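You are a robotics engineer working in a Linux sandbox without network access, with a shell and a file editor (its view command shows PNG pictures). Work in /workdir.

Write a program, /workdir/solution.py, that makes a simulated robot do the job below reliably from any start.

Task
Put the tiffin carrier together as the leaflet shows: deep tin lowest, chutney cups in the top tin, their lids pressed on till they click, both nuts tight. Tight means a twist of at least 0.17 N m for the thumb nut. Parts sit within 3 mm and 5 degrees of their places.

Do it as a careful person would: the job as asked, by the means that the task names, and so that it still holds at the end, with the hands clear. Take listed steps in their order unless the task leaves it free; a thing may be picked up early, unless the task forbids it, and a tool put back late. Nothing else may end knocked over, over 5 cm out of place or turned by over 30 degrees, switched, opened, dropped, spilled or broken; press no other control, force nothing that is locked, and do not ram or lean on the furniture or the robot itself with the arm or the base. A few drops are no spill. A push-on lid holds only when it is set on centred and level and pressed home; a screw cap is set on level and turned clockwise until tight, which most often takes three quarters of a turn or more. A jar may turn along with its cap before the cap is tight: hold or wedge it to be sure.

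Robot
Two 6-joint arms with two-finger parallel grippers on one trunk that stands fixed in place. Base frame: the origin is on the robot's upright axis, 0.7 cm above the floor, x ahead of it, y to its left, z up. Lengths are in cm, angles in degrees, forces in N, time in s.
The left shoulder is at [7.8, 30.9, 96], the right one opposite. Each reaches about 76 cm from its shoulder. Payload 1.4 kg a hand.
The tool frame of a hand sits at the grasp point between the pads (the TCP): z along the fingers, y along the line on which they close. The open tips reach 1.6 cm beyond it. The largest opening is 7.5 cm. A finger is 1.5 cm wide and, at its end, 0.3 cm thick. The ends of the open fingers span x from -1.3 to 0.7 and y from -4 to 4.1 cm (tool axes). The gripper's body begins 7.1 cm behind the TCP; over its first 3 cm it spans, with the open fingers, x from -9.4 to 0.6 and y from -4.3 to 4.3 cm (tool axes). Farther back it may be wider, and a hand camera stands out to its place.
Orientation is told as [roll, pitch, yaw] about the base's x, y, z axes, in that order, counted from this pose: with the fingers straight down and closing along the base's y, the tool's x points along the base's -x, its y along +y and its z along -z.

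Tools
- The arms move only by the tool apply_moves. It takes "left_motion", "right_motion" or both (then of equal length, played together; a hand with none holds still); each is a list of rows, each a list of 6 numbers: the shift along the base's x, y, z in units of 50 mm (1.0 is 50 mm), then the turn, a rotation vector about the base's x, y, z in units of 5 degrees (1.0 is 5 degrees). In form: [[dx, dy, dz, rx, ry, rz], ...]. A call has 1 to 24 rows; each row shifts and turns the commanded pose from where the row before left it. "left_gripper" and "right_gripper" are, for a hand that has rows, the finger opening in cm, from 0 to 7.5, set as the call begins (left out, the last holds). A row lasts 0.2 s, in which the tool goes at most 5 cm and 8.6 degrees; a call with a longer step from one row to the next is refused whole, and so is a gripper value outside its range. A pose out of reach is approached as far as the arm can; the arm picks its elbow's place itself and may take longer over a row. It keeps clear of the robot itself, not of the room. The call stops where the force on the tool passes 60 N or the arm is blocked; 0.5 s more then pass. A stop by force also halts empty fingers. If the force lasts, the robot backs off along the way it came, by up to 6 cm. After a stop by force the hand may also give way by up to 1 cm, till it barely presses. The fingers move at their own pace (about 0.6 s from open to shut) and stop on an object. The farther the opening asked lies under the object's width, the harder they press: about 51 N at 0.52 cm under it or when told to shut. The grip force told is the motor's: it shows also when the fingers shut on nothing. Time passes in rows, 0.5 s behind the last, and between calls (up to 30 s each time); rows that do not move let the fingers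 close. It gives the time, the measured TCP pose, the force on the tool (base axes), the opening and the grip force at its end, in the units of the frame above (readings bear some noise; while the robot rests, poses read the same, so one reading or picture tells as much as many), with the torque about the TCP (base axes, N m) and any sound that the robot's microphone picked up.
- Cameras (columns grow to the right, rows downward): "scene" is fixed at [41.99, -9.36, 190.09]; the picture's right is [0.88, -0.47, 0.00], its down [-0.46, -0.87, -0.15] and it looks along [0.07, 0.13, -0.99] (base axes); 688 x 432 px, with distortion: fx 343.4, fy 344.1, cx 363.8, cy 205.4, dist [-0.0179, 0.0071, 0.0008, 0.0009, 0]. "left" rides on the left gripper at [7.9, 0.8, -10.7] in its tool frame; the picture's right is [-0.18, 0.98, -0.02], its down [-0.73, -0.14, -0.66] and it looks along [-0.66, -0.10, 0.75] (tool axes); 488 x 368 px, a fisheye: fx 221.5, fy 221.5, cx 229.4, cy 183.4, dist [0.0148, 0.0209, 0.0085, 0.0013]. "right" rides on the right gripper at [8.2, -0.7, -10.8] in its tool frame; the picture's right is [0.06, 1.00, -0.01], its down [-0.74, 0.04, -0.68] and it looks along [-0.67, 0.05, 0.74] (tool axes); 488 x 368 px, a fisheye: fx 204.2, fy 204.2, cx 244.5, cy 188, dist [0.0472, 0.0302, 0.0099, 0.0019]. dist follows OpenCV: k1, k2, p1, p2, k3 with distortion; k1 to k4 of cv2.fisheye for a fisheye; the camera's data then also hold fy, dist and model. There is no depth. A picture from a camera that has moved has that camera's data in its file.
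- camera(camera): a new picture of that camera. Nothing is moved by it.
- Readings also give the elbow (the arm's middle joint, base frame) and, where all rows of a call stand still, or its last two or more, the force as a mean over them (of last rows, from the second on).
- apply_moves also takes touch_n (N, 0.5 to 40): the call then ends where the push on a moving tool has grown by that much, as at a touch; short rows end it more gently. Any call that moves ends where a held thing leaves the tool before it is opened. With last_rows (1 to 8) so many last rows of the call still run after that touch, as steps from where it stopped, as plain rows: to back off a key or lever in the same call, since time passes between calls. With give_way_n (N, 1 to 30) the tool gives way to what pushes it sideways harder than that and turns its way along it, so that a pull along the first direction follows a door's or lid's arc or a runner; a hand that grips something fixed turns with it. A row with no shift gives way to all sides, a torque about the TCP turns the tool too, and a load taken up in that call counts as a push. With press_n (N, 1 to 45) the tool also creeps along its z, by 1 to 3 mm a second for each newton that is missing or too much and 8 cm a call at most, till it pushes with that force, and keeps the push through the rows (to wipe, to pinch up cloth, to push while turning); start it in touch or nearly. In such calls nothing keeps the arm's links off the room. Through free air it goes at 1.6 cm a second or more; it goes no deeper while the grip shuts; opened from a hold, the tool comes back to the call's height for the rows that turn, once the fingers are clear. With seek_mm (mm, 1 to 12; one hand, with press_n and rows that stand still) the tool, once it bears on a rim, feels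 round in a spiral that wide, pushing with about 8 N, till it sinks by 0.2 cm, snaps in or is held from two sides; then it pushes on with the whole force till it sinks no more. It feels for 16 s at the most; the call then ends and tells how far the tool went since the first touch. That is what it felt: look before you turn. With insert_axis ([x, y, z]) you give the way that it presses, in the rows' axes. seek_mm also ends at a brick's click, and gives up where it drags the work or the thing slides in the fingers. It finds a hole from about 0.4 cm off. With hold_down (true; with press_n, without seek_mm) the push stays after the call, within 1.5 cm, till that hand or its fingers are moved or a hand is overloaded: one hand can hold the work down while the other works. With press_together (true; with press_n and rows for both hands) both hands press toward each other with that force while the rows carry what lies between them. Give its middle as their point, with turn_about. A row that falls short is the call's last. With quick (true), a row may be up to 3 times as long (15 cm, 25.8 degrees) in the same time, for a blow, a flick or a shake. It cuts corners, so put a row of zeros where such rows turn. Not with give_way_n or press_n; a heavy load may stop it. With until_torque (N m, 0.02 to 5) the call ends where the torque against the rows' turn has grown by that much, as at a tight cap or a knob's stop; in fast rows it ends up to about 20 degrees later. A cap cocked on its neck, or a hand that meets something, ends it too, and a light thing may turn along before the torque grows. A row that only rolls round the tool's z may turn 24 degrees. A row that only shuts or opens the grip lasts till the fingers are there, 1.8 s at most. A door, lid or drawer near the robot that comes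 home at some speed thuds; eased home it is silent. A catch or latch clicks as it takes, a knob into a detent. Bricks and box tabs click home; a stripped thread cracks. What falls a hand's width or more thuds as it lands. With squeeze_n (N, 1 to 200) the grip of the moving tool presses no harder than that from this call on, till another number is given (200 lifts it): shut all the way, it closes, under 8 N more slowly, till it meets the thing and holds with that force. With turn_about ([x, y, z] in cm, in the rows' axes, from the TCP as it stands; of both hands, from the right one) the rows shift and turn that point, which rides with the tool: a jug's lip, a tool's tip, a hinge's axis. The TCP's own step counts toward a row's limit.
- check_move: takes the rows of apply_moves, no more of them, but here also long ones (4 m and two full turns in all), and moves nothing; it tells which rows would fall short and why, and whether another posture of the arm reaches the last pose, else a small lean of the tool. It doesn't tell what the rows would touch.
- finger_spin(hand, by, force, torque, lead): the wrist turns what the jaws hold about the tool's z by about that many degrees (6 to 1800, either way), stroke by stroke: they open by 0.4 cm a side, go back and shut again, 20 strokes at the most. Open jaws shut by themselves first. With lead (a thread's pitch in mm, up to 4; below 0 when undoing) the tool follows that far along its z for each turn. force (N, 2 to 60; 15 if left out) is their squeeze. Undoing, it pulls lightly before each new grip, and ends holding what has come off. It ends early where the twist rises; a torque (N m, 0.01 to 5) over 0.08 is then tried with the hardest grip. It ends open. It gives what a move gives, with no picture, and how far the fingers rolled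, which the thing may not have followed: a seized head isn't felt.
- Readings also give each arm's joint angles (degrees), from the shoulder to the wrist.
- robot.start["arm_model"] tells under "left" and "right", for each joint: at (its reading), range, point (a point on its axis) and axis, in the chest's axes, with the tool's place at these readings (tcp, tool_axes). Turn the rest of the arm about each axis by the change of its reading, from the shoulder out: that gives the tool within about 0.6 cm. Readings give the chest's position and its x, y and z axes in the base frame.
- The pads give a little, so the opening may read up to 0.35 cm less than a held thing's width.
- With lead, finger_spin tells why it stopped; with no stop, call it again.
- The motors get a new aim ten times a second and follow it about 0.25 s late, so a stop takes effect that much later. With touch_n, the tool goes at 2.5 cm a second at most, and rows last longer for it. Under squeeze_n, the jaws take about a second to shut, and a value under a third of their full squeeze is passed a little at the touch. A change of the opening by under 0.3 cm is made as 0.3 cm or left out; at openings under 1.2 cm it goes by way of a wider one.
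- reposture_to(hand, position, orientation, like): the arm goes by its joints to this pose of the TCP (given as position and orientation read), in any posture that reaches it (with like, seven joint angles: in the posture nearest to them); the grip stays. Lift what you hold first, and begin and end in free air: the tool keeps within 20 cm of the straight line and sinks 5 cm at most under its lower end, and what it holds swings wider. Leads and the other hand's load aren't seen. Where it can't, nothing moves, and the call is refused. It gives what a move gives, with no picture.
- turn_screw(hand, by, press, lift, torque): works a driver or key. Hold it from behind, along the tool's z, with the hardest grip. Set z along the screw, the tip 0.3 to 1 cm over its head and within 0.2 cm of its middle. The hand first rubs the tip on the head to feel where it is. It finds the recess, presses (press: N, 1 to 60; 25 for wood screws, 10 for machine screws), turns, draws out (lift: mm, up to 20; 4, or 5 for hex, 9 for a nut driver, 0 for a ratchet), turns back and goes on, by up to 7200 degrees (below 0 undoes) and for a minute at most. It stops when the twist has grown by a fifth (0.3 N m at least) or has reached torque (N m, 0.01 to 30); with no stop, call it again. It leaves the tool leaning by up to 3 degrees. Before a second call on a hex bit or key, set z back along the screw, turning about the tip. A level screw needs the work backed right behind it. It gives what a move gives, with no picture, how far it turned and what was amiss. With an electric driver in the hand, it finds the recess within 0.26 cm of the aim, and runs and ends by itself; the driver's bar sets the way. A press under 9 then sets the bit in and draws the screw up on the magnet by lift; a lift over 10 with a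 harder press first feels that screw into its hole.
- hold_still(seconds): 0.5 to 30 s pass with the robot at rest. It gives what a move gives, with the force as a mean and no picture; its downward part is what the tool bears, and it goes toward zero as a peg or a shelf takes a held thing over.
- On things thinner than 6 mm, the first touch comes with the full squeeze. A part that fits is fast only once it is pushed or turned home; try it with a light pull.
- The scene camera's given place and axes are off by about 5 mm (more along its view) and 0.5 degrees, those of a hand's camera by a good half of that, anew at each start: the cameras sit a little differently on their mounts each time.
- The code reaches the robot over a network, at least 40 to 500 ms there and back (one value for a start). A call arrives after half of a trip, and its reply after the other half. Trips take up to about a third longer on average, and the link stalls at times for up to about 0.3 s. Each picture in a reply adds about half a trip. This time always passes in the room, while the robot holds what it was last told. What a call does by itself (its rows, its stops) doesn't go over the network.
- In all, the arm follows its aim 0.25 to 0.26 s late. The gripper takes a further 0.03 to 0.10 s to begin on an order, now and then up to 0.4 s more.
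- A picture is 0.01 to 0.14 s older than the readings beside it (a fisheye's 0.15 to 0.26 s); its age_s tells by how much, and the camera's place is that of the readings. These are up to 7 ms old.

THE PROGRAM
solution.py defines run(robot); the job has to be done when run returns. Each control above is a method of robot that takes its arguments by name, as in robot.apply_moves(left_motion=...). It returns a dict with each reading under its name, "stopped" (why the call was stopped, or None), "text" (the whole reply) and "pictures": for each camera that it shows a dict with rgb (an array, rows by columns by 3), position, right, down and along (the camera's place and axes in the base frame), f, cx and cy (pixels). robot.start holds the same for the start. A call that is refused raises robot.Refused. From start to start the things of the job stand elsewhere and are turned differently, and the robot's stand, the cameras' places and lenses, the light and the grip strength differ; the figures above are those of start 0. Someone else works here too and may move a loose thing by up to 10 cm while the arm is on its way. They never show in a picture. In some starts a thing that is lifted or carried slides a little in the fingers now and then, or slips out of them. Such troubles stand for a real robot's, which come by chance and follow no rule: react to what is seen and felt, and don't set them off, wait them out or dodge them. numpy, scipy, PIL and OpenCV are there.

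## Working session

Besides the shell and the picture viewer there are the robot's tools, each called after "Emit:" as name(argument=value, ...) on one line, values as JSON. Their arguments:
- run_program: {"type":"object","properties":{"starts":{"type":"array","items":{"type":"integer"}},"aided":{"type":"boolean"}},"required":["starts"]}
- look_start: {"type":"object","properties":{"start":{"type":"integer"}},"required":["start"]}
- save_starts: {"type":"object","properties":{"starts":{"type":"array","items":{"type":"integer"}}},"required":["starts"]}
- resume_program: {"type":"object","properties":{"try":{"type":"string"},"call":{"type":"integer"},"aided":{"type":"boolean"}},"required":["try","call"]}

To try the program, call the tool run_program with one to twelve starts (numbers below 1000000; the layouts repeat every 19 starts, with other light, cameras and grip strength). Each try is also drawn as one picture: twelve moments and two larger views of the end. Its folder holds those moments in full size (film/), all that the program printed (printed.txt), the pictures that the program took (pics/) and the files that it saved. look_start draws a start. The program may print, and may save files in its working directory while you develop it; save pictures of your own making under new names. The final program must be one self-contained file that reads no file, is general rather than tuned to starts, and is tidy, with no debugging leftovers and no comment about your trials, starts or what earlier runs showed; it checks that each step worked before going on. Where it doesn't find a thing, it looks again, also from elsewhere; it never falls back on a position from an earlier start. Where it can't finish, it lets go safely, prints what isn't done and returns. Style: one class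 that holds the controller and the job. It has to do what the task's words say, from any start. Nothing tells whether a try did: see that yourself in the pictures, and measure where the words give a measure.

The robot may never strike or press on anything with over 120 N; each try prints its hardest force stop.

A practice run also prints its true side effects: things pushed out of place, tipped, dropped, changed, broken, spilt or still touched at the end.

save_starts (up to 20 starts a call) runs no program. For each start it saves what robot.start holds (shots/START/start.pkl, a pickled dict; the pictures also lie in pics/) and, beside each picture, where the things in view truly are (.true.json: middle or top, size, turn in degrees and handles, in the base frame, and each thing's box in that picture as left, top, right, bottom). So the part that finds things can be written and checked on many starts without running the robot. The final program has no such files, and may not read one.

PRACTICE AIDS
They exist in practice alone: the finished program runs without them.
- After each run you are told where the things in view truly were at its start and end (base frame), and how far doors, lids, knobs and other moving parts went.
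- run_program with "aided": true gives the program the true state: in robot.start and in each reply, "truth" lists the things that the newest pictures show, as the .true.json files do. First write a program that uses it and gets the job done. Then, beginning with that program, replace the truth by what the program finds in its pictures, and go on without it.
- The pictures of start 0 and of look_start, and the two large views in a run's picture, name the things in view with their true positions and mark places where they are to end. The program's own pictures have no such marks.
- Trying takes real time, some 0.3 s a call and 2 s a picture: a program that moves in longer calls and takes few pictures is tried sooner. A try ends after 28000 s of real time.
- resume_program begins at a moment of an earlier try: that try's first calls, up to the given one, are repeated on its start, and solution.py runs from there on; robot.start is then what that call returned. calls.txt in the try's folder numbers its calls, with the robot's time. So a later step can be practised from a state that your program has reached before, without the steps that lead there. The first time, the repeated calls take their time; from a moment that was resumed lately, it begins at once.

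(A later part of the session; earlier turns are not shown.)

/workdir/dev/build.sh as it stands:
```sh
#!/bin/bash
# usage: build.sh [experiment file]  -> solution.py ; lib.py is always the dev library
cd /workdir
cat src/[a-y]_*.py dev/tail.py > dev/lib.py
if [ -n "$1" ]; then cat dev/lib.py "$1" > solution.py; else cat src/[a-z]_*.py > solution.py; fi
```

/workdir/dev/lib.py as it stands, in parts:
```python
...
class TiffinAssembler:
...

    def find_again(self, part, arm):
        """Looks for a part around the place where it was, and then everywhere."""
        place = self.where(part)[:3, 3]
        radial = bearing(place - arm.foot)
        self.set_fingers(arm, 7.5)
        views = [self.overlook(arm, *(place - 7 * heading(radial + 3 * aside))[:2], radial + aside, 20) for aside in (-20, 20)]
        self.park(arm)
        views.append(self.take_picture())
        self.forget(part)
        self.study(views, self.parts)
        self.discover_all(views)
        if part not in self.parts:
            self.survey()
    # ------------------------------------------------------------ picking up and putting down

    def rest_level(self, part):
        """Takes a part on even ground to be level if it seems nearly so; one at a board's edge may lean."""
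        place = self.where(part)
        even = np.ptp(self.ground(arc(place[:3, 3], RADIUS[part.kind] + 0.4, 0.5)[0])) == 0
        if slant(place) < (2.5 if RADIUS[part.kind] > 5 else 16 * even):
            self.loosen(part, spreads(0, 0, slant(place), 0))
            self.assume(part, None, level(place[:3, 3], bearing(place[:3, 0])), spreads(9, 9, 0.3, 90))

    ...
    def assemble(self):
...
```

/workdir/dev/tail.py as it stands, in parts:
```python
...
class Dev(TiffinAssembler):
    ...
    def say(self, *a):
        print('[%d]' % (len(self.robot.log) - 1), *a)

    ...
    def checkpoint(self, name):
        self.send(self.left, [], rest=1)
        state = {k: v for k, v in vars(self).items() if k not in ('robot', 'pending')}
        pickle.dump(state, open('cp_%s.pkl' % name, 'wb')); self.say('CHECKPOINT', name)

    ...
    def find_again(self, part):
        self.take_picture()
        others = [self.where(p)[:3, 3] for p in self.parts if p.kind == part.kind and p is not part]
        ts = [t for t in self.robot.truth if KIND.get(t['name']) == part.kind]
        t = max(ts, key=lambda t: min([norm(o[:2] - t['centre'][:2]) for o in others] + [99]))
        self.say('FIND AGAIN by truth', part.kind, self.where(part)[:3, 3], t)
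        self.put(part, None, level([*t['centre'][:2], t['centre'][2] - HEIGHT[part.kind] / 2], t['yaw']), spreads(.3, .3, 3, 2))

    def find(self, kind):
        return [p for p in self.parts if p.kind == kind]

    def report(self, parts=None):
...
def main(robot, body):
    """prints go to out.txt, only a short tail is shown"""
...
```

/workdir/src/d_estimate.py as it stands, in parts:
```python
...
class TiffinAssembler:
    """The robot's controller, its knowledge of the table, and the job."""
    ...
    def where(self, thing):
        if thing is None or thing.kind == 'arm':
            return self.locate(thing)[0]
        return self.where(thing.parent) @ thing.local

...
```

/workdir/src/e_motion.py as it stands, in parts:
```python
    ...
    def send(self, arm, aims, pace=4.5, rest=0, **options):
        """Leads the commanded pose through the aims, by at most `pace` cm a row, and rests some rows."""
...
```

```bash
cd /workdir; cat src/i_press.py src/j_screw.py src/k_job.py src/z_run.py dev/tail.py
```

```text
    # ------------------------------------------------------------ pressing the cups' lids on

    def plan_press(self, lid):
        """The arm, and its tool's pose on the lid, that press hardest for a given lead of the command."""
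        top, obstacles = carry(self.where(lid), self.scale * HEIGHT[lid.kind] * UP), self.obstacles([lid])
        best = Record(cost=math.inf)
        for arm, aside, tilt in itertools.product(self.arms, range(-45, 46, 15), range(0, 55, 3)):
            tool = hand_pose(top, bearing(top - arm.foot) + aside, tilt)
            tool = tool @ pose([-min(FINGER_BACK, 0.1 + tilt / 15), 0, -FINGERTIP[2]])
            cost = 0.3 * self.ease(arm, tool, 0, obstacles, 3)
            if cost < best.cost:
                cost += strain(lead(arm, joint_angles(arm, tool)[0], -30 * UP, top)) * 8
                if cost < best.cost:
                    best = Record(cost=cost, arm=arm, tool=shifted(tool, -self.where(lid)[:3, 3]))
        if best.cost == math.inf:
            raise Trouble('no hand reaches a cup lid to press it')
        return best.arm, best.tool

    def press(self, lid):
        """Presses a lid with shut fingertips, ever harder, until it clicks or the arm can do no more."""
        arm, offset = self.plan_press(lid)

        def above(height):
            return shifted(offset, self.where(lid)[:3, 3] + height * UP)

        self.park(self.other(arm))
        self.set_fingers(arm, 0, squeeze_n=200)
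        self.travel(arm, above(3))
        self.check_carrier(self.look([arm]))
        clicks, arm.way_back = self.clicks, 4 * UP
        self.lower(arm, above(0.2), 0.25, [FINGERTIP], 0.15)
        base, angles, aims = arm.reading, arm.angles, []
        try:
            for force in np.arange(2.5, 48, 2.5):
                step = lead(arm, angles, -force * UP, carry(base, FINGERTIP))
                slid = norm((carry(arm.reading, FINGERTIP) - carry(base, FINGERTIP))[:2])
                if self.clicks > clicks or strain(step) > 1 or slid > 1.5:
                    break
                aims.append(advanced(base, step))
                self.send(arm, aims[-1:], 1.0)
            self.send(arm, aims[::-1] + [base], 2.5)
        except Trouble:  # the jolt of a stiff lid going home stops the arm
            self.relax(arm)
        lid.fast = self.clicks > clicks
        self.draw_back(arm)
        self.loosen(lid, spreads(0.05, 0.15, 1, 0))

    # ------------------------------------------------------------ turning the nuts

    def plan_stroke(self, arm, nut, screens):
        """The tool's poses, counted from the nut's place, along the widest clockwise stroke."""
        centre, obstacles = self.where(nut)[:3, 3], self.obstacles([nut])
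        tip = centre + (self.scale * HEIGHT['nut'] - 0.85) * UP
        points, best, best_worth = self.surface(arm, NUT_OPENING, 1.2), [], -math.inf
        for tilt in TILTS:
            stroke = []
            for azimuth in bearing(centre - arm.foot) + np.arange(90, -91, -STROKE_STEP):
                tool = tip_pose(tip, azimuth, tilt)
                free = (self.ease(arm, tool, NUT_OPENING, obstacles, 0) < 4 and self.spare(arm, tool) > 5
                        and self.clearance(carry(tool, points), screens, HAND_GAP) >= HAND_GAP)
                stroke = stroke + [shifted(tool, -centre)] if free else []
                worth = min(len(stroke), 47) - tilt / 4
                if len(stroke) > 12 and worth > best_worth:
                    best, best_worth = stroke[-47:], worth
        if not best:
            raise OutOfReach('there is no room to turn a nut')
        return best[1 - len(best) % 2:]

    def rod(self, arm, z):
        """A point of the rod on an arm's side, in the frame's axes."""
        return self.scale * np.array([math.copysign(SPAN, -arm.mirror * self.where(self.frame)[1, 0]), 0, z])

    def hold_carrier(self, arm, screens):
        """Takes the carrier by the rod on an arm's side, as far as can be from the screens."""
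        frame, obstacles, best = self.where(self.frame), self.surroundings(arm)[:-2], None
        for z, aside, tilt in itertools.product((3.0, 7.4, 11.5), range(-80, 81, 10), (45, 55, 65, 75, 85)):
            rod = carry(frame, self.rod(arm, z))
            tool = hand_pose(rod, bearing(rod - arm.foot) + aside, tilt) @ pose([0, 0, -0.8])
            if min(self.spare(arm, tool), self.spare(arm, tool @ pose(-4 * UP))) > 5:
                points = carry(tool, self.surface(arm, 1.5))
                room = self.clearance(points, obstacles, 1)
                cost = 1 / (room + 0.01) + np.mean([20 / (self.clearance(points, [each], 10) + 0.1) for each in screens])
                if room > 0.2 and (best is None or cost < best[0]):
                    best = cost, inverse(frame) @ tool
        if best is None:
            raise Trouble('no hand can hold the carrier')
        self.set_fingers(arm, 1.5)
        self.travel(arm, frame @ best[1] @ pose(-4 * UP))
        arm.way_back = -4.5 * self.where(arm)[:3, 2]
        for back in (2.0, 1.0, 0.0):
            if back:
                self.check_carrier(self.look([arm]))
            self.home_in(arm, self.where(self.frame) @ best[1] @ pose(-back * UP))
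        self.set_fingers(arm, 0, squeeze_n=25)
        if arm.width < 0.25:
            raise Trouble('the fingers missed the rod')

    def let_go(self, arm):
        """Frees a hand that holds on to something fixed."""
        self.relax(arm)
        self.set_fingers(arm, min(7.5, arm.width + 1.0))
        self.draw_back(arm)

    def twist(self, arm, centre):
        """The torque that a nut at this place puts up against being screwed down."""
        return (arm.moment + np.cross(self.where(arm)[:3, 3] - centre, arm.force) / 100)[2]

    def feel_stroke(self, arm, nut, aims, centre):
        """Turns a nut step by step until it is tight. Returns how many of the aims that took."""
        twists, done = [0.0] * 5, 0
        while not nut.fast and done < len(aims) - (1 if twists[-1] > SNUG else 7):
            steps = 1 if twists[-1] > SNUG else 3
            self.send(arm, aims[done + 1:done + steps + 1])
            done += steps
            twists.append(self.twist(arm, centre))
            nut.fast = min(twists[-2:]) > TIGHT or min(twists[-5:]) > 0.75 * TIGHT
        return done

    def screw(self, arm, turns=math.inf):
        """Screws down the nut on an arm's side, until it has made so many turns or is tight, while the other
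        hand holds the carrier."""
        holder = self.other(arm)
        nut = self.nearest('nut', self.rod(arm, 0))
        if nut.fast or nut.turned >= turns:
            return
        self.clear_hands()
        self.hold_carrier(holder, [obstacle(shifted(tool, self.where(nut)[:3, 3]), hand_tubes(NUT_OPENING, arm.mount))
                                   for tool in self.plan_stroke(arm, nut, [])[::6]])
        stroke = self.plan_stroke(arm, nut, self.surroundings(arm)[-2:])
        done = len(stroke) // 2
        self.set_fingers(arm, NUT_OPENING)
        self.travel(arm, self.within_reach(arm, shifted(stroke[done], self.where(nut)[:3, 3] + 3 * UP)))
        arm.way_back = 3 * UP
        views = self.look(self.arms)
        self.check_carrier(views)
        if not self.seated(nut, views):
            raise Trouble('a nut is off its rod')
        centre = self.where(nut)[:3, 3]
        for height in (1.2, 0):
            self.home_in(arm, shifted(stroke[done], centre + height * UP), 0.2)
        for _ in range(50):
            self.send(arm, [self.reading_for(arm, shifted(tool, centre + 0.15 * UP)) for tool in stroke[:done + 1:2][::-1]])
            self.home_in(arm, shifted(stroke[0], centre), 0.2)
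            aims = [self.reading_for(arm, shifted(tool, centre - 0.1 * UP)) for tool in stroke]
            if nut.turned < FREE_TURNS:
                self.set_fingers(arm, 0, squeeze_n=20)
                self.send(arm, aims[2::2])
                done = len(aims) - 1
            else:
                self.set_fingers(arm, 0, squeeze_n=200)
                done = self.feel_stroke(arm, nut, aims, centre)
            if not self.grips(arm, nut):
                nut.fast = False
                raise Trouble('the fingers slipped off a nut')
            nut.turned += done * STROKE_STEP / 360
            sunk = np.clip(PITCH * done * STROKE_STEP / 360, 0, max(0.0, nut.local[2, 3] - self.scale * STACK['nut']))
            nut.local, centre = shifted(nut.local, -sunk * UP), centre - sunk * UP
            if nut.fast or nut.turned >= turns:
                break
            self.relax(arm)
            self.set_fingers(arm, NUT_OPENING)
        else:
            raise Trouble('a nut does not get tight')
        self.loosen(nut, spreads(0, 0.15, 0, 0))
        self.relax(holder)
        self.let_go(arm)
        self.let_go(holder)
        self.check_carrier(self.look(self.arms))

    def pull_carrier(self):
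        """Draws the carrier toward the robot with both hands, after clearing its way."""
        frame, best = self.where(self.frame), np.zeros(3)
        sole = carry(frame, 1.1 * np.vstack(SKINS['frame']))

        def distance(shift):
            return min(norm(frame[:3, 3] + shift - arm.foot) for arm in self.arms)

        for way in heading(np.arange(140, 221, 10)):
            for shift in np.arange(1, 12)[:, None] * way:
                if np.any(self.ground(sole + shift) > self.table) or on_grid(self.inland, sole + shift).min() < 3:
                    break
                best = min(best, shift, key=distance)
        if norm(best) < 2:
            return
        path = frame[:3, 3] + np.linspace(0, 1, 5)[:, None] * best
        for part in self.kit[1:]:
            for _ in range(3):
                if part.parent is None and norm(self.where(part)[:3, 3] - path).min() < 9.5 + min(RADIUS[part.kind], 3):
                    plan = self.choose_grasp(part, self.where(part), [self.where(part)], 4)
                    if plan and self.approach(part, plan):
                        self.pick(part, plan)
                        self.put_aside(plan.arm, [self.where(part)[:3, 3]], path)
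        self.clear_hands()
        for arm in self.arms:
            self.hold_carrier(arm, [obstacle(frame, np.array([(0, 0, 0, 1, 0, 40)]))] + self.surroundings(arm)[-2:])
        starts = [self.where(arm) for arm in self.arms]
        for share in np.linspace(0, 1, round(norm(best)) + 1)[1:]:
            for arm, start in zip(self.arms, starts):
                self.send(arm, [self.reading_for(arm, shifted(start, share * best + 0.5 * UP))], 0.5)
        moved = np.mean([gap(start, self.where(arm))[:3] for arm, start in zip(self.arms, starts)], 0)
        self.frame.local = shifted(self.frame.local, moved * [1, 1, 0])
        self.loosen(self.frame, SLID[1])
        for arm in self.arms:
            self.relax(arm)
        for arm in self.arms:
            self.let_go(arm)
        self.check_carrier(self.look(self.arms))

    # ------------------------------------------------------------ the job

    def thread(self, kind):
        """Lowers a tin, the tiffin's lid or the handle over the rods."""
        seats = all_round(self.scale * STACK[kind] * UP, 180)
        if kind == 'top tin':  # one ring for a cup goes toward the robot
            seats = [min(seats, key=lambda seat: carry(self.where(self.frame) @ seat, seat_places()[2])[0])]
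        free = HEIGHT['frame'] - STACK[kind]
        self.mount(kind, seats, self.scale * (free - MARKS[kind][0, 2] + 0.2), self.scale * free + 2.2)

    def cup_place(self, index):
        tin = self.kit[KIT.index('top tin')]
        return carry(tin.local, self.scale * (seat_places()[index] + TIN.floor * UP))

    def nearest(self, kind, place):
        """The part of this kind on the carrier that is closest to a place in the frame's axes."""
        return min((part for part in self.family(self.frame) if part.kind == kind),
                   key=lambda part: norm(part.local[:3, 3] - place))

    def put_cup(self, index):
        self.mount('cup', all_round(self.cup_place(index)), 0.55, 6.3)

    def close_cup(self, index):
        place = self.nearest('cup', self.cup_place(index)).local[:3, 3] + self.scale * CAP.rest * UP
        self.mount('cup lid', all_round(place, 7.5), 0.62, 3.9)
        lid = self.nearest('cup lid', place)
        if not lid.fast:
            self.press(lid)
        if not lid.fast:
            raise OutOfReach('a cup lid does not click')

    def start_nut(self, arm, turns):
        self.mount('nut', all_round(self.rod(arm, NUT.rest)), 0.6, 2.5)
        self.screw(arm, turns)

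    def recover(self):
        """Gets both hands free and empty, and makes sure where everything is."""
        for arm in self.arms:
            if arm.load and not self.grips(arm, arm.load):
                self.attach(arm.load, None)
                arm.load = None
            if arm.way_back is not None and not arm.load:
                self.let_go(arm)
        for arm in self.arms:
            if arm.load:
                self.draw_back(arm)
                self.park(self.other(arm))
                self.put_aside(arm, [self.where(arm.load)[:3, 3], arm.foot + [30, 0, 0]])
        self.survey()

    def attempt(self, step):
        """Does a step, and after a mishap sorts things out and tries again. Tells whether it got done."""
        remedies = []
        for _ in range(6):
            try:
                for remedy in remedies:
                    remedy()
                step()
                return True
            except (Trouble, self.robot.Refused) as trouble:
                print(f'Setback: {trouble}')
                remedies = [self.recover] + [self.pull_carrier] * isinstance(trouble, OutOfReach)
        return False

    def assemble(self):
        steps = [('finding the parts', self.survey)]
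        steps += [(kind, partial(self.thread, kind)) for kind in TINS]
        steps += [(f'cup {3 - index}', partial(self.put_cup, index)) for index in (2, 1, 0)]
        steps += [(f'lid of cup {3 - index}', partial(self.close_cup, index)) for index in (2, 1, 0)]
        steps += [(kind, partial(self.thread, kind)) for kind in ('tiffin lid', 'handle')]
        # A nut that is driven home alone levers the handle up, so the first one is tightened last.
        steps += [('left nut', partial(self.start_nut, self.left, FREE_TURNS)),
                  ('right nut', partial(self.start_nut, self.right, math.inf)),
                  ('tightening the left nut', partial(self.screw, self.left))]
        while steps and self.attempt(steps[0][1]):
            steps.pop(0)
        self.attempt(self.clear_hands)
        print('Not done: ' + ', '.join(name for name, _ in steps) if steps else 'The tiffin carrier is put together.')


def run(robot):
    TiffinAssembler(robot).assemble()


# ================================================================= development only
import pickle, time, os, traceback
np.set_printoptions(precision=2, suppress=True, linewidth=170)
KIND = {'tiffin frame': 'frame', 'deep tiffin tin': 'deep tin', 'shallow tiffin tin': 'shallow tin', 'top tiffin tin': 'top tin',
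        'tiffin lid': 'tiffin lid', 'tiffin handle': 'handle', 'chutney cup': 'cup', 'cup lid': 'cup lid', 'thumb nut': 'nut'}


class Proxy:
    def __init__(s, robot):
        s._r = robot; s.start = robot.start; s.Refused = getattr(robot, 'Refused', Exception); s.log = [('start', {}, robot.start)]; s.truth = robot.start.get('truth')

    def __getattr__(s, name):
        def call(**kw):
            rep = getattr(s._r, name)(**kw)
            s.log.append((name, kw, {**rep, 'pictures': {c: {**p, 'rgb': None} for c, p in rep.get('pictures', {}).items()}}))
            odd = [l for l in rep['text'].split('\n') if not l.startswith(('left', 'right', 'chest', 'time_s', 'truth', 'stops so far'))] if name != 'camera' else []
            if odd or rep.get('stopped'): print('[%d]  !!' % (len(s.log) - 1), rep.get('stopped'), ' | '.join(odd)[:400])
            if 'truth' in rep: s.truth = rep['truth']
            return rep
        return call


def overlay(self, view, sc=2):
    im = cv2.resize(view.rgb, None, fx=sc, fy=sc, interpolation=cv2.INTER_CUBIC)
    for k, f in getattr(view, 'fits', {}).items():
        if not f: continue
        for p, a in zip(f.pixels, f.agreement):
            c = tuple(np.round((p + .5) * sc - .5).astype(int).tolist())
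            cv2.circle(im, c, 1, (0, 0, 255) if a > .4 else (255, 0, 0), -1)
        c = np.round(f.pixels.mean(0) * sc).astype(int).tolist()
        cv2.putText(im, '%.2f/%d' % (f.share, f.surprise), tuple(c), 0, .45, (255, 0, 255), 1)
    e = cv2.morphologyEx(np.isfinite(view.depth).astype(np.uint8), cv2.MORPH_GRADIENT, np.ones((2, 2)))
    im[cv2.resize(e, None, fx=sc, fy=sc, interpolation=cv2.INTER_NEAREST) > 0] = (255, 255, 0)
    return im


class Dev(TiffinAssembler):
    save_overlays = True; stage = None

    def say(self, *a):
        print('[%d]' % (len(self.robot.log) - 1), *a)

    def take_picture(self, arm=None):
        v = TiffinAssembler.take_picture(self, arm); v.i = len(self.robot.log) - 1; v.fits = {}
        self.flush(); self.pending = getattr(self, 'pending', []) + [v]
        return v

    def flush(self, keep=12):
        p = getattr(self, 'pending', [])
        while len(p) > keep:
            v = p.pop(0)
            if self.save_overlays: cv2.imwrite('ov_%04d.jpg' % v.i, overlay(self, v)[..., ::-1], [1, 85])

    def match(self, view, part):
        f = TiffinAssembler.match(self, view, part)
        if hasattr(view, 'fits'):
            o = view.fits.get(part.key)
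            if not o or (f and f.share > o.share): view.fits[part.key] = f
        return f

    def study(self, views, parts, *a):
        r = TiffinAssembler.study(self, views, parts, *a); self.shares = getattr(self, 'shares', []) + ['%.2f/%d' % r]
        return r

    def follow(self, part, views, slacks):
        self.shares = []; a = self.where(part); r = TiffinAssembler.follow(self, part, views, slacks); e = gap(a, self.where(part))
        self.say('    follow', part.kind, *self.shares, 'moved', e[:3], (e[3:] / DEG).round(1), '' if r else 'HIDDEN' if r is None else 'FAILED')
        return r

    def checkpoint(self, name):
        self.send(self.left, [], rest=1)
        state = {k: v for k, v in vars(self).items() if k not in ('robot', 'pending')}
        pickle.dump(state, open('cp_%s.pkl' % name, 'wb')); self.say('CHECKPOINT', name)

    def lower(self, arm, touch, depth, spots, within, **k):
        n = len(self.robot.log); r = TiffinAssembler.lower(self, arm, touch, depth, spots, within, **k)
        self.say('    lower %.2f of %.2f in %d calls' % (r, depth, len(self.robot.log) - n), 'miss', (carry(self.where(arm), spots) - carry(touch, spots))[:, :2].ravel(), 'lag', gap(arm.aim, arm.reading)[:3])
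        return r

    def seat_error(self, part, seat):
        r = TiffinAssembler.seat_error(self, part, seat); self.say('  seat error', part.kind, np.array(r), 'z/s %.2f' % ((inverse(self.where(self.frame)) @ self.where(part))[2, 3] / self.scale)); self.report([part, self.frame]); return r

    def set_fingers(self, arm, opening, *a, **k):
        TiffinAssembler.set_fingers(self, arm, opening, *a, **k)
        if opening == 0: self.say('  shut', arm.width, arm.grip)

    def choose_grasp(self, part, *a, **k):
        t = time.time(); p = TiffinAssembler.choose_grasp(self, part, *a, **k)
        self.say('plan', part.kind, p and '%s cost %.1f tilt %d' % (p.arm.name, p.cost, 180 - slant(p.grasp.tool)), '%.1fs' % (time.time() - t)); return p

    def from_truth(self):
        for t in self.robot.truth:
            if t['name'] not in KIND: continue
            k = KIND[t['name']]
            z = t['centre'][2] - HEIGHT[k] / 2
            small = k in ('cup', 'cup lid', 'nut')
            p = [p for p in self.kit if p.kind == k and p not in self.parts][0]; self.parts.append(p); self.put(p, None, level([*t['centre'][:2], z], t['yaw']), spreads(.3, .3, 5 if small or t['tilt'] else .15 if k == 'frame' else 1, 0 if small else 2))

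    def find_again(self, part):
        self.take_picture()
        others = [self.where(p)[:3, 3] for p in self.parts if p.kind == part.kind and p is not part]
        ts = [t for t in self.robot.truth if KIND.get(t['name']) == part.kind]
        t = max(ts, key=lambda t: min([norm(o[:2] - t['centre'][:2]) for o in others] + [99]))
        self.say('FIND AGAIN by truth', part.kind, self.where(part)[:3, 3], t)
        self.put(part, None, level([*t['centre'][:2], t['centre'][2] - HEIGHT[part.kind] / 2], t['yaw']), spreads(.3, .3, 3, 2))

    def find(self, kind):
        return [p for p in self.parts if p.kind == kind]

    def report(self, parts=None):
        for p in (parts or self.parts) if self.robot.truth else ():
            T = self.where(p); c = carry(T, [0, 0, HEIGHT[p.kind] * self.scale / 2])
            ts = [t for t in self.robot.truth if KIND.get(t['name']) == p.kind]
            if not ts: continue
            t = min(ts, key=lambda t: norm(c - t['centre']))
            self.say('%-11s' % p.kind, 'true', t['centre'], t['yaw'], t['tilt'], 'err', c - t['centre'], 'yaw %.1f tilt %.1f' % (wrapped(bearing(T[:3, 0]) - t['yaw'], 180), slant(T)))


def main(robot, body):
    """prints go to out.txt, only a short tail is shown"""
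    import io, contextlib
    r = Proxy(robot); buf = io.StringIO(); t = time.time()
    with contextlib.redirect_stdout(buf):
        if robot.start['time_s'] > 1:
            import glob
            def off(f): return sum(norm(a.reading[:3, 3] - r.start[a.name + '_position']) for a in pickle.load(open(f, 'rb'))['arms'])
            f = min(sorted(glob.glob('/workdir/runs/*/cp_*.pkl'))[-60:], key=off)
            d = Dev.__new__(Dev); vars(d).update(pickle.load(open(f, 'rb'))); d.robot = r; d.stage = f.split('cp_')[1][:-4]; d.say('resumed', f, off(f))
            for a in d.arms: d.read_arm(a, r.start)
        else: d = Dev(r)
        try: body(d)
        except Exception: traceback.print_exc(file=buf)
        d.flush(0); d.say('real %.0f s, cpu %.0f s' % (time.time() - t, time.process_time()))
    open('out.txt', 'w').write(buf.getvalue()); print(buf.getvalue()[-150:])
    pickle.dump(r.log, open('log.pkl', 'wb'))
```

```bash
cd /workdir/dev; cat ed.py; cat > e.py <<'EOF'
import re
s = open('/workdir/dev/tail.py').read()
a = s.index('    def find_again(self, part):'); b = s.index('    def find(self, kind):')
s = s[:a] + '''    def find_again(self, part, arm):
        self.say('FIND AGAIN', part.kind); TiffinAssembler.find_again(self, part, arm); self.report([part])

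    def discover(self, part, views):
        TiffinAssembler.discover(self, part, views); self.say('  discover', part.kind, part in self.parts and self.where(part)[:3, 3])

    def twist(self, arm, centre):
        t = TiffinAssembler.twist(self, arm, centre); self.tw = getattr(self, 'tw', []) + [t]; return t

    def feel_stroke(self, arm, nut, *a):
        self.tw = []; r = TiffinAssembler.feel_stroke(self, arm, nut, *a); self.say('  stroke %.2f' % nut.turned, r, np.array(self.tw), 'w', arm.width); return r

    def attempt(self, step):
        self.count = getattr(self, 'count', 0) + 1
        if self.stage is not None and self.count <= int(self.stage): return True
        if self.count > getattr(self, 'last', 99): return True
        self.say('STEP', self.count, getattr(step, 'func', step).__name__, [getattr(a, 'name', a) for a in getattr(step, 'args', ())], 't=%.0f' % self.robot.log[-1][2]['time_s'])
        r = TiffinAssembler.attempt(self, step)
        if r: self.checkpoint('%02d' % self.count)
        return r

''' + s[b:]
s = s.replace("if k not in ('robot', 'pending')}", "if k not in ('robot', 'pending', 'count', 'last')}")
s = s.replace("f = min(sorted(glob.glob('/workdir/runs/*/cp_*.pkl'))[-60:], key=off)", "f = min(sorted(glob.glob('/workdir/runs/*/cp_*.pkl'))[-400:], key=off)")
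s = s.replace("        self.send(self.left, [], rest=1)\n        state = {", "        self.send(self.left, [], rest=1)\n        for a in self.arms: a.surfaces = {}\n        state = {")
open('/workdir/dev/tail.py', 'w').write(s)
EOF
python e.py; rm -f /workdir/runs/*/cp_*.pkl
cat > x17.py <<'EOF'


def run(robot):
    main(robot, lambda d: d.assemble())
EOF
cd ..; bash dev/build.sh dev/x17.py; python -c "import solution"; df -h /workdir | tail -1; du -sh runs
```

```text
def sub(path, old, new, count=1):
    path='/workdir/'+path; s=open(path).read()
    assert s.count(old)>=1, (path, old)
    open(path,'w').write(s.replace(old,new) if count==0 else s.replace(old,new,count))
def between(path, a, b, new):
    path='/workdir/'+path; s=open(path).read(); i=s.index(a); j=s.index(b,i+1) if b else len(s)
    open(path,'w').write(s[:i]+new+s[j:])
/dev/vda        252G  2.2G   79G   3% /
481M	runs
```

Emit:
run_program(starts=[0,5,7], aided=true)

```text
start 0: the program ran to its end; ended at 768 s after 662 calls; force stops 0; side effects: none; picture: runs/028_start0/film.png
truly, at the start (base frame, cm): tiffin frame middle [59.6, -3.3, 81.5], turned -103.0 degrees; deep tiffin tin middle [52.1, 32.5, 76.9], turned -72.0 degrees; shallow tiffin tin middle [53.7, 17.7, 76.1], turned -2.0 degrees; top tiffin tin middle [69.4, 14.0, 76.7], turned -49.0 degrees; tiffin lid middle [71.3, 32.0, 75.4], turned 124.0 degrees; tiffin handle middle [66.0, -29.2, 76.6], turned 89.0 degrees; chutney cup middle [48.9, -29.3, 75.7], turned 32.0 degrees; chutney cup middle [41.0, -32.8, 74.9], turned 67.0 degrees; chutney cup middle [48.3, -3.1, 74.9], turned -180.0 degrees; cup lid middle [50.8, -18.9, 74.6], turned 63.0 degrees; cup lid middle [55.4, -27.7, 74.6], turned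 -107.0 degrees; cup lid middle [50.3, -35.1, 74.6], turned 90.0 degrees; thumb nut middle [42.4, -10.8, 74.0], turned -60.0 degrees; thumb nut middle [54.2, -43.8, 74.0], turned -149.0 degrees; cup board middle [57.9, -26.2, 73.7], turned -94.0 degrees
truly, at the end (base frame, cm): tiffin frame middle [59.6, -3.5, 81.5], turned -108.0 degrees; deep tiffin tin middle [54.6, 42.0, 76.7], turned -14.0 degrees; shallow tiffin tin middle [53.7, 17.7, 76.1], turned -2.0 degrees; top tiffin tin middle [69.4, 14.0, 76.7], turned -49.0 degrees; tiffin lid middle [71.3, 32.0, 75.4], turned 124.0 degrees; tiffin handle middle [66.0, -29.2, 76.6], turned 89.0 degrees; chutney cup middle [48.9, -29.3, 75.7], turned 32.0 degrees; chutney cup middle [41.0, -32.8, 74.9], turned 67.0 degrees; chutney cup middle [48.3, -3.1, 74.9], turned -180.0 degrees; cup lid middle [50.8, -18.9, 74.6], turned 63.0 degrees; cup lid middle [55.4, -27.7, 74.6], turned -107.0 degrees; cup lid middle [50.3, -35.1, 74.6], turned 90.0 degrees; thumb nut middle [42.4, -10.8, 74.0], turned -60.0 degrees; thumb nut middle [54.2, -43.8, 74.0], turned -149.0 degrees; tin board middle [61.9, 22.7, 73.7], turned -94.0 degrees
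                                                                       ~~~~~~~~~~~~~~~~~~~~~^^^^^^^^^^
KeyError: 'time_s'
[662] real 757 s, cpu 151 s

start 5: the program ran to its end; ended at 1784 s after 1220 calls; force stops 0; side effects: tf base on the floor; tf deep on the floor; tf flat on the floor; tf top on the floor; tf cup1 on the floor; tf cover1 on the floor; picture: runs/028_start5/film.png
truly, at the start (base frame, cm): tiffin frame middle [50.9, -5.3, 80.8], turned -85.0 degrees; deep tiffin tin middle [45.5, 28.9, 76.6], turned 175.0 degrees; shallow tiffin tin middle [42.5, 15.6, 75.8], turned 143.0 degrees; top tiffin tin middle [60.2, 13.9, 76.3], turned -49.0 degrees; tiffin lid middle [62.5, 29.1, 75.1], turned 5.0 degrees; tiffin handle middle [57.9, -26.9, 76.3], turned -77.0 degrees; chutney cup middle [32.2, -32.8, 74.6], turned -106.0 degrees; chutney cup middle [57.4, -38.1, 75.4], turned 67.0 degrees; chutney cup middle [52.3, -32.0, 75.4], turned -172.0 degrees; cup lid middle [38.7, -2.9, 73.5], turned 145.0 degrees; cup lid middle [44.5, -26.3, 74.3], turned -177.0 degrees; cup lid middle [46.0, -19.3, 74.3], turned -164.0 degrees; thumb nut middle [37.1, -26.9, 74.6], turned 99.0 degrees; thumb nut middle [38.4, -44.2, 73.8], turned -164.0 degrees; tin board middle [53.1, 22.1, 73.5], turned -94.0 degrees; cup board middle [49.1, -26.8, 73.5], turned -94.0 degrees
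truly, at the end (base frame, cm): tiffin frame middle [1.1, 70.9, 6.2], turned -69.0 degrees; deep tiffin tin middle [-1.4, 69.5, 5.1], turned 106.0 degrees; shallow tiffin tin middle [2.6, 71.7, 6.2], turned 103.0 degrees; top tiffin tin middle [12.3, 67.9, 4.7], turned -179.0 degrees; tiffin lid middle [62.4, 30.3, 75.1], turned 5.0 degrees; tiffin handle middle [57.9, -26.9, 76.3], turned -77.0 degrees; chutney cup middle [42.2, -3.1, 74.6], turned 26.0 degrees; chutney cup middle [85.0, 133.9, 1.1], turned -142.0 degrees; chutney cup middle [70.4, 126.0, 1.1], turned 138.0 degrees; cup lid middle [40.3, 11.8, 74.3], turned -34.0 degrees; cup lid middle [69.6, 124.9, 1.2], turned -17.0 degrees; cup lid middle [85.9, 132.9, 1.2], turned 39.0 degrees; thumb nut middle [37.2, -26.9, 74.6], turned 99.0 degrees; thumb nut middle [38.4, -44.2, 73.8], turned -164.0 degrees; cup board middle [49.2, -26.7, 73.5], turned -94.0 degrees
truly, parts that move: brown carton back wall turns from 90 (shut) to 0 (open) degrees: 178 at the start, 178 to 178 on the way, 178 at the end; brown carton back bottom flap turns from 90 (shut) to 0 (open) degrees: 0 at the start, 0 to 0 on the way, 0 at the end
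hud, thud
[1220] CHECKPOINT 11
Not done: lid of cup 3, tiffin lid, handle, left nut, right nut, tightening the left nut
[1220] real 1936 s, cpu 382 s

start 7: the program ran to its end; ended at 2619 s after 2459 calls; force stops 0; side effects: none; picture: runs/028_start7/film.png
truly, at the start (base frame, cm): tiffin frame middle [55.0, -11.6, 82.0], turned -119.0 degrees; deep tiffin tin middle [50.1, 8.8, 77.5], turned 134.0 degrees; shallow tiffin tin middle [71.0, 22.1, 76.6], turned -38.0 degrees; top tiffin tin middle [66.4, 3.9, 77.2], turned -63.0 degrees; tiffin lid middle [54.1, 26.8, 75.9], turned -54.0 degrees; tiffin handle middle [57.7, -39.5, 77.1], turned 82.0 degrees; chutney cup middle [41.2, -16.0, 75.4], turned -119.0 degrees; chutney cup middle [32.5, -23.2, 75.4], turned -139.0 degrees; chutney cup middle [33.2, -40.1, 76.2], turned 33.0 degrees; cup lid middle [54.7, -29.4, 75.0], turned 6.0 degrees; cup lid middle [47.3, -33.2, 75.0], turned -68.0 degrees; cup lid middle [44.4, -9.0, 74.2], turned -34.0 degrees; thumb nut middle [45.0, -44.7, 75.3], turned 56.0 degrees; thumb nut middle [42.2, -55.1, 74.5], turned 53.0 degrees; cup board middle [48.3, -35.1, 74.2], turned -104.0 degrees; tin board middle [61.1, 14.2, 74.2], turned -108.0 degrees
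truly, at the end (base frame, cm): tiffin frame middle [49.1, -13.8, 82.0], turned -120.0 degrees; deep tiffin tin middle [49.1, -13.7, 77.6], turned 59.0 degrees; shallow tiffin tin middle [49.1, -13.8, 82.1], turned -121.0 degrees; top tiffin tin middle [49.1, -13.8, 86.2], turned -121.0 degrees; tiffin lid middle [49.1, -13.8, 89.5], turned -121.0 degrees; tiffin handle middle [49.1, -13.8, 91.6], turned 59.0 degrees; thumb nut middle [45.0, -44.7, 75.3], turned 56.0 degrees; thumb nut middle [52.7, -7.6, 90.4], turned 75.0 degrees; cup board middle [48.3, -35.1, 74.2], turned -104.0 degrees
truly, parts that move: brown carton back bottom flap turns from 90 (shut) to 0 (open) degrees: 0 at the start, 0 to 0 on the way, 0 at the end
2458]   discover nut [ 44.7  -44.87  74.67]
[2459] CHECKPOINT 14
Not done: left nut, right nut, tightening the left nut
[2459] real 3504 s, cpu 252 s
```

```bash
cd /workdir; cut -c1-200 runs/028_start0/out.txt | head -150
```

```text
[0] STEP 1 survey [] t=0
[36]   discover frame [59.85 -3.43 73.47]
[36]   discover top tin [69.64 13.78 74.08]
[36]   discover tiffin lid [71.54 31.61 74.09]
[36]   discover deep tin [52.44 32.23 74.26]
[36]   discover shallow tin [53.99 17.64 74.1 ]
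[36]   discover handle [ 66.25 -29.27  73.87]
[36]   discover cup lid [ 51.13 -18.94  73.68]
[36]   discover cup lid [ 55.95 -27.78  73.73]
[36]   discover cup lid [ 50.9  -35.15  72.95]
[36]   discover cup [48.69 -3.19 73.37]
[36]   discover cup [ 49.23 -29.37  73.99]
[36]   discover cup [ 41.33 -32.86  73.31]
[36]   discover nut [ 42.7  -10.83  73.35]
[36]   discover nut [ 54.45 -43.9   73.23]
[37] CHECKPOINT 01
[37] STEP 2 thread ['deep tin'] t=73
[37] plan deep tin left cost 2.8 tilt 49 0.3s
[41]     follow deep tin 0.50/414 0.54/412 0.53/408 moved [-0.01  0.01 -0.01] [-0.2  0.   0.4] 
[48]     lower 0.15 of 0.00 in 7 calls miss [-0.19  0.05] lag [-0.12 -0.04  0.01]
[50]     follow deep tin 0.59/425 0.56/427 0.59/424 moved [ 0.01  0.07 -0.06] [0.  0.  0.1] 
[57]     lower 0.04 of 0.00 in 7 calls miss [-0.08  0.03] lag [-0.08 -0.18  0.13]
[62]     lower 0.21 of 0.00 in 5 calls miss [-0.04  0.06] lag [-0.03 -0.02  0.06]
[63]   shut 0.35 51.0
[66]     follow deep tin 0.42/387 0.40/388 0.46/390 0.47/402 moved [-0.2   0.15 -0.54] [ 2.   4.  12.8] 
[71]     follow deep tin 0.33/607 0.37/611 0.37/614 0.31/601 moved [ 0.22  0.14 -0.14] [ 2.1 -0.9 -4.3] 
[71]     follow frame 0.63/258 0.71/261 0.72/258 moved [ 0.01  0.1  -0.02] [-0. -0.  0.] 
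[82]     lower 0.13 of 0.00 in 11 calls miss [ 0.1   0.03 -0.    0.06] lag [-0.45  0.46 -0.77]
[85]     follow deep tin 0.34/447 0.36/438 0.34/620 0.38/448 moved [0.02 0.   0.01] [-0.2 -0.1 -1.1] 
[85]     follow frame 0.67/288 0.65/288 0.66/288 moved [-0.03  0.02 -0.  ] [-0. -0. -0.] 
[108]     lower 1.36 of 2.40 in 23 calls miss [ 0.36 -0.34  0.34 -0.33] lag [-0.13  0.03  0.21]
[111]     follow frame 0.59/331 0.63/328 0.64/326 moved [0.03 0.02 0.  ] [-0.  -0.  -0.5] 
[111]     follow deep tin 0.38/559 0.33/557 0.36/561 moved [-0.02 -0.01  0.03] [-0.4  0.1 -0.6] 
[111]   seat error deep tin [0.47 9.42] z/s 10.21
[111] deep tin    true [59.3, -3.2, 87.1] -101.0 7 err [ 1.01 -0.33 -0.71] yaw -2.4 tilt 1.8
[111] frame       true [59.8, -3.3, 81.5] -105.0 0 err [ 0.09  0.11 -0.15] yaw 1.5 tilt 0.1
[112]     lower 1.03 of 0.00 in 0 calls miss [-0.08  0.02 -0.06  0.02] lag [-0.49  0.4  -1.86]
[115]     follow deep tin 0.37/591 0.35/444 0.36/450 0.38/595 moved [-0.03 -0.02  0.01] [-0.2  0.1 -0.4] 
[115]     follow frame 0.57/324 0.59/322 0.57/308 moved [ 0.05  0.03 -0.  ] [-0.  -0.  -0.4] 
[133]     lower 1.17 of 2.40 in 18 calls miss [ 0.2  -0.06  0.2  -0.05] lag [-0.4   0.24 -0.5 ]
[136]     follow frame 0.59/331 0.59/334 0.59/334 moved [ 0.02 -0.    0.  ] [-0.  -0.  -0.3] 
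[136]     follow deep tin 0.37/562 0.35/561 0.34/542 moved [-0.01  0.   -0.02] [0.  0.1 0.1] 
[136]   seat error deep tin [0.3  9.42] z/s 10.29
[136] deep tin    true [59.3, -2.9, 87.2] -101.0 7 err [ 0.92 -0.34 -0.74] yaw -2.8 tilt 0.9
[136] frame       true [59.8, -3.3, 81.5] -105.0 0 err [ 0.15  0.14 -0.16] yaw 0.8 tilt 0.1
[149]     lower 0.12 of 2.40 in 12 calls miss [ 0.15 -0.09  0.1  -0.07] lag [-0.47  0.25 -0.63]
[152]     follow frame 0.59/328 0.60/327 0.60/329 moved [0.03 0.03 0.  ] [-0.  -0.  -0.1] 
[152]     follow deep tin 0.37/564 0.34/559 0.35/566 moved [ 0.    0.   -0.02] [ 0.3  0.1 -0.2] 
[152]   seat error deep tin [0.28 9.4 ] z/s 10.28
[152] deep tin    true [59.1, -3.0, 87.2] -102.0 7 err [ 1.05 -0.33 -0.75] yaw -2.7 tilt 0.8
[152] frame       true [59.8, -3.3, 81.5] -105.0 0 err [ 0.17  0.17 -0.16] yaw 0.6 tilt 0.1
[165]     lower 0.05 of 2.40 in 12 calls miss [ 0.22 -0.04  0.21 -0.04] lag [-0.5   0.29 -0.64]
[168]     follow frame 0.62/332 0.62/332 0.62/332 moved [ 0.01 -0.    0.  ] [-0.  -0.  -0.1] 
[168]     follow deep tin 0.35/412 0.38/563 0.36/552 moved [-0.01 -0.01  0.02] [-0.4 -0.1 -0. ] 
[168]   seat error deep tin [0.25 9.47] z/s 10.30
[168] deep tin    true [59.3, -2.8, 87.2] -102.0 7 err [ 0.93 -0.35 -0.74] yaw -2.5 tilt 0.7
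[168] frame       true [59.8, -3.3, 81.5] -105.0 0 err [ 0.18  0.17 -0.16] yaw 0.4 tilt 0.1
[182]     lower 0.17 of 2.40 in 13 calls miss [ 0.35 -0.16  0.34 -0.15] lag [-0.26  0.33 -0.27]
[185]     follow frame 0.60/337 0.61/337 0.61/341 moved [-0.   -0.05  0.01] [-0.  -0.  -0.2] 
[185]     follow deep tin 0.36/557 0.35/570 0.35/558 moved [-0.   -0.   -0.03] [0.3 0.2 0.1] 
[185]   seat error deep tin [0.43 9.37] z/s 10.26
[185] deep tin    true [59.5, -2.9, 87.1] -102.0 7 err [ 0.88 -0.36 -0.67] yaw -2.4 tilt 0.7
[185] frame       true [59.8, -3.3, 81.5] -105.0 0 err [ 0.19  0.13 -0.16] yaw 0.2 tilt 0.1
[186]     lower 0.38 of 0.00 in 0 calls miss [-0.04  0.    0.09 -0.03] lag [-0.58  0.4  -1.82]
[189]     follow deep tin 0.30/445 0.35/491 0.34/585 0.30/490 moved [-0.02 -0.    0.01] [-0.1  0.2 -4.5] 
[189]     follow frame 0.66/314 0.66/311 0.66/311 moved [-0.01 -0.03 -0.  ] [ 0. -0. -0.] 
[202]     lower 0.22 of 2.40 in 13 calls miss [ 0.06 -0.08  0.09 -0.09] lag [-0.35  0.35 -0.54]
[205]     follow frame 0.63/320 0.63/320 0.61/318 moved [ 0.  0. -0.] [-0. -0. -0.] 
[205]     follow deep tin 0.29/412 0.36/580 0.34/483 moved [ 0.07  0.02 -0.04] [ 0.3 -0.3 -2.9] 
[205]   seat error deep tin [ 0.59 10.3 ] z/s 11.16
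[205] deep tin    true [59.2, -3.0, 88.1] -97.0 7 err [ 1.01 -0.32 -0.78] yaw -10.7 tilt 0.7
[205] frame       true [59.8, -3.3, 81.5] -105.0 0 err [ 0.18  0.13 -0.18] yaw 0.1 tilt 0.1
[206]     lower 0.07 of 0.00 in 0 calls miss [ 0.3  -0.17 -0.38  0.02] lag [-0.55  0.42 -1.78]
[209]     follow deep tin 0.35/470 0.38/588 0.36/455 0.39/584 moved [-0.09 -0.02  0.02] [-0.3  0.4 -2.2] 
[209]     follow frame 0.65/294 0.65/292 0.65/297 moved [-0.02 -0.02 -0.  ] [-0. -0.  0.] 
[223]     lower 0.47 of 2.40 in 14 calls miss [ 0.05 -0.09 -0.06 -0.06] lag [-0.55  0.32 -0.48]
[226]     follow frame 0.56/369 0.56/371 0.56/371 moved [ 0.01 -0.   -0.  ] [ 0.  -0.  -0.1] 
[226]     follow deep tin 0.37/420 0.39/562 0.25/396 moved [ 0.01 -0.01  0.02] [-0.3 -0.3 -0. ] 
[226]   seat error deep tin [ 0.09 10.13] z/s 10.97
[226] deep tin    true [59.1, -2.9, 87.9] -93.0 7 err [ 0.93 -0.22 -0.78] yaw -12.3 tilt 1.2
[226] frame       true [59.8, -3.3, 81.5] -105.0 0 err [ 0.18  0.12 -0.19] yaw 0.1 tilt 0.1
[227]     lower 0.04 of 0.00 in 0 calls miss [-0.1   0.11 -0.2   0.14] lag [-0.64  0.42 -1.71]
[230]     follow deep tin 0.41/588 0.41/589 0.41/588 0.38/499 moved [ 0.01  0.01 -0.02] [ 0.2  0.1 -0.2] 
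[230]     follow frame 0.57/342 0.58/345 0.57/343 moved [-0.01 -0.01 -0.  ] [ 0.  -0.   0.1] 
[246]     lower 1.14 of 2.40 in 16 calls miss [ 0.16 -0.11  0.11 -0.1 ] lag [-0.41  0.34 -0.45]
[249]     follow frame 0.60/373 0.58/376 0.57/378 moved [ 0.01 -0.    0.  ] [ 0.  -0.  -0.1] 
[249]     follow deep tin 0.40/531 0.30/419 0.38/563 moved [-0.   -0.01 -0.01] [ 0.   0.1 -0.2] 
[249]   seat error deep tin [0.24 9.44] z/s 10.30
[249] deep tin    true [59.1, -3.1, 87.2] -92.0 7 err [ 1.02 -0.27 -0.76] yaw -13.4 tilt 0.9
[249] frame       true [59.8, -3.3, 81.5] -105.0 0 err [ 0.19  0.12 -0.2 ] yaw 0.1 tilt 0.1
[257]     lower -0.49 of 2.40 in 7 calls miss [ 0.13 -0.16  0.1  -0.15] lag [-0.52  0.23 -0.6 ]
[260]     follow frame 0.56/375 0.57/374 0.57/376 moved [ 0.03  0.05 -0.  ] [-0.  -0.   0.1] 
[260]     follow deep tin 0.35/441 0.37/551 0.38/547 moved [ 0.01 -0.01  0.01] [-0.2 -0.1 -0.3] 
[260]   seat error deep tin [0.31 9.97] z/s 10.81
[260] deep tin    true [59.1, -3.2, 87.7] -92.0 7 err [ 1.1  -0.13 -0.74] yaw -13.4 tilt 0.6
[260] frame       true [59.8, -3.3, 81.5] -105.0 0 err [ 0.21  0.16 -0.19] yaw 0.1 tilt 0.1
[261]     lower 0.00 of 0.00 in 0 calls miss [-0.01 -0.15 -0.15 -0.11] lag [-0.72  0.32 -1.86]
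[264]     follow deep tin 0.38/588 0.38/585 0.37/587 0.35/588 moved [ 0.    0.   -0.01] [ 0.1  0.1 -0.2] 
[264]     follow frame 0.65/296 0.62/298 0.61/314 moved [-0.02 -0.01  0.  ] [-0. -0.  0.] 
[270]     lower -0.88 of 2.40 in 6 calls miss [ 0.11 -0.04  0.15 -0.05] lag [-0.5   0.31 -0.59]
[273]     follow frame 0.57/356 0.56/360 0.56/360 moved [-0.03 -0.03 -0.  ] [ 0. -0.  0.] 
[273]     follow deep tin 0.36/483 0.38/587 0.39/582 moved [ 0.01 -0.    0.  ] [-0.  -0.1 -0.1] 
[273]   seat error deep tin [ 0.16 11.43] z/s 12.29
[273] deep tin    true [59.1, -2.8, 89.2] -91.0 7 err [ 1.02 -0.28 -0.77] yaw -13.7 tilt 0.8
[273] frame       true [59.8, -3.3, 81.5] -105.0 0 err [ 0.18  0.12 -0.21] yaw 0.1 tilt 0.1
[278]     lower -0.02 of 0.00 in 4 calls miss [0.04 0.05 0.09 0.04] lag [-0.46  0.38 -0.99]
[281]     follow deep tin 0.39/589 0.36/499 0.36/471 0.34/486 moved [ 0.01 -0.   -0.01] [ 0.   0.  -0.2] 
[281]     follow frame 0.59/350 0.58/352 0.57/352 moved [-0.01 -0.03  0.  ] [ 0. -0.  0.] 
[309]     lower 2.41 of 2.40 in 28 calls miss [ 0.19 -0.12  0.2  -0.12] lag [-0.26  0.14 -0.16]
[329]     lower 0.02 of 0.15 in 20 calls miss [ 0.29 -0.2   0.22 -0.18] lag [ 0.12 -0.06  0.57]
[332]     follow frame 0.46/567 0.62/566 0.60/589 moved [-0.07 -0.14 -0.01] [-0.   0.  -2.5] 
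[332]     follow deep tin 0.30/485 0.33/478 0.36/513 moved [0.76 0.21 0.03] [-0.8  0.2 -6.8] 
[332]   seat error deep tin [1.63 0.23] z/s 1.06
[332] deep tin    true [59.3, -3.2, 77.9] -92.0 7 err [ 1.74 -0.04 -0.76] yaw -19.8 tilt 1.3
[332] frame       true [59.7, -3.5, 81.5] -107.0 0 err [ 0.21  0.11 -0.2 ] yaw -0.4 tilt 0.1
[334]     lower 1.18 of 0.00 in 0 calls miss [0.99 0.69 0.02 1.03] lag [-0.43  0.57 -1.69]
[337]     follow deep tin 0.36/659 0.32/573 0.36/619 0.28/420 moved [ 0.04  0.   -0.03] [ 0.3 -0.2  1.1] 
[337]     follow frame 0.54/437 0.54/447 0.53/449 moved [-0.07 -0.06  0.  ] [ 0.  -0.  -0.5] 
[351]     lower 1.13 of 2.40 in 14 calls miss [ 0.24 -0.    0.18  0.02] lag [-0.37  0.31 -0.31]
[354]     follow frame 0.55/429 0.55/429 0.55/433 moved [-0.02 -0.    0.  ] [ 0.  -0.  -0.2] 
[354]     follow deep tin 0.36/600 0.39/601 0.18/455 moved [-0.03  0.   -0.01] [ 0.1  0.  -0. ] 
[354]   seat error deep tin [0.29 9.49] z/s 10.32
[354] deep tin    true [58.2, -3.3, 87.2] -89.0 8 err [ 1.9  -0.06 -0.76] yaw -19.2 tilt 1.2
[354] frame       true [59.6, -3.5, 81.5] -108.0 0 err [ 0.22  0.05 -0.2 ] yaw -0.1 tilt 0.1
[366]     lower 0.05 of 2.40 in 11 calls miss [ 0.2  -0.23  0.17 -0.22] lag [-0.34  0.21 -0.33]
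[369]     follow frame 0.54/409 0.54/409 0.54/411 moved [-0.    0.01 -0.  ] [ 0. -0. -0.] 
[369]     follow deep tin 0.33/603 0.36/591 0.28/452 moved [-0.06  0.   -0.02] [ 0.2 -0.  -0.1] 
[369]   seat error deep tin [0.33 9.51] z/s 10.40
[369] deep tin    true [58.0, -3.8, 87.3] -89.0 7 err [ 1.85  0.04 -0.78] yaw -19.4 tilt 0.8
[369] frame       true [59.6, -3.5, 81.5] -108.0 0 err [ 0.22  0.07 -0.21] yaw -0.1 tilt 0.1
[370]     lower 0.17 of 0.00 in 0 calls miss [-0.13 -0.15 -0.17 -0.14] lag [-0.47  0.39 -1.66]
[373]     follow deep tin 0.35/614 0.37/609 0.30/463 0.26/489 moved [-0.47  0.03  0.  ] [-0.  -0.1 -2.5] 
[373]     follow frame 0.59/343 0.60/342 0.59/342 moved [-0.    0.02 -0.  ] [-0.  0. -0.] 
[376]     lower -1.85 of 2.40 in 3 calls miss [-0.1  -0.24 -0.37 -0.15] lag [-0.56  0.28 -0.4 ]
[379]     follow frame 0.55/362 0.55/370 0.54/368 moved [-0.01  0.   -0.  ] [-0.  -0.  -0.1] 
[379]     follow deep tin 0.40/608 0.37/533 0.38/631 moved [-0.05 -0.05 -0.01] [ 0.1  0.1 -0.2] 
[379]   seat error deep tin [ 0.34 12.41] z/s 13.27
[379] deep tin    true [58.5, -3.7, 90.3] -87.0 7 err [ 1.24 -0.   -0.9 ] yaw -22.4 tilt 0.6
[379] frame       true [59.6, -3.5, 81.5] -108.0 0 err [ 0.21  0.08 -0.21] yaw -0.2 tilt 0.1
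Setback: the deep tin does not go into its place
[384]     follow deep tin 0.21/411 0.36/299 0.38/268 0.34/391 moved [ 0.37 -0.29 -0.06] [-1.1 -0.4  3.6] 
[396]     lower -0.47 of 1.50 in 12 calls miss [0.4  0.16] lag [ 0.16 -0.05  0.95]
[401]     follow deep tin 0.14/454 0.18/444 0.36/426 moved [-0.4  -1.06 -0.31] [-6.1  1.8 12.9] 
[437]     follow frame 0.75/2334 moved [-0.02 -0.02  0.01] [ 0.  -0.   0.1] 
[437]   discover top tin [69.59 14.02 73.97]
[437]   discover tiffin lid [71.54 31.82 74.04]
[437]   discover deep tin [54.86 41.75 73.8 ]
[437]   discover shallow tin [53.83 17.85 73.99]
[437]   discover handle [ 66.24 -29.24  73.91]
[437]   discover cup lid [ 55.91 -27.75  73.77]
```

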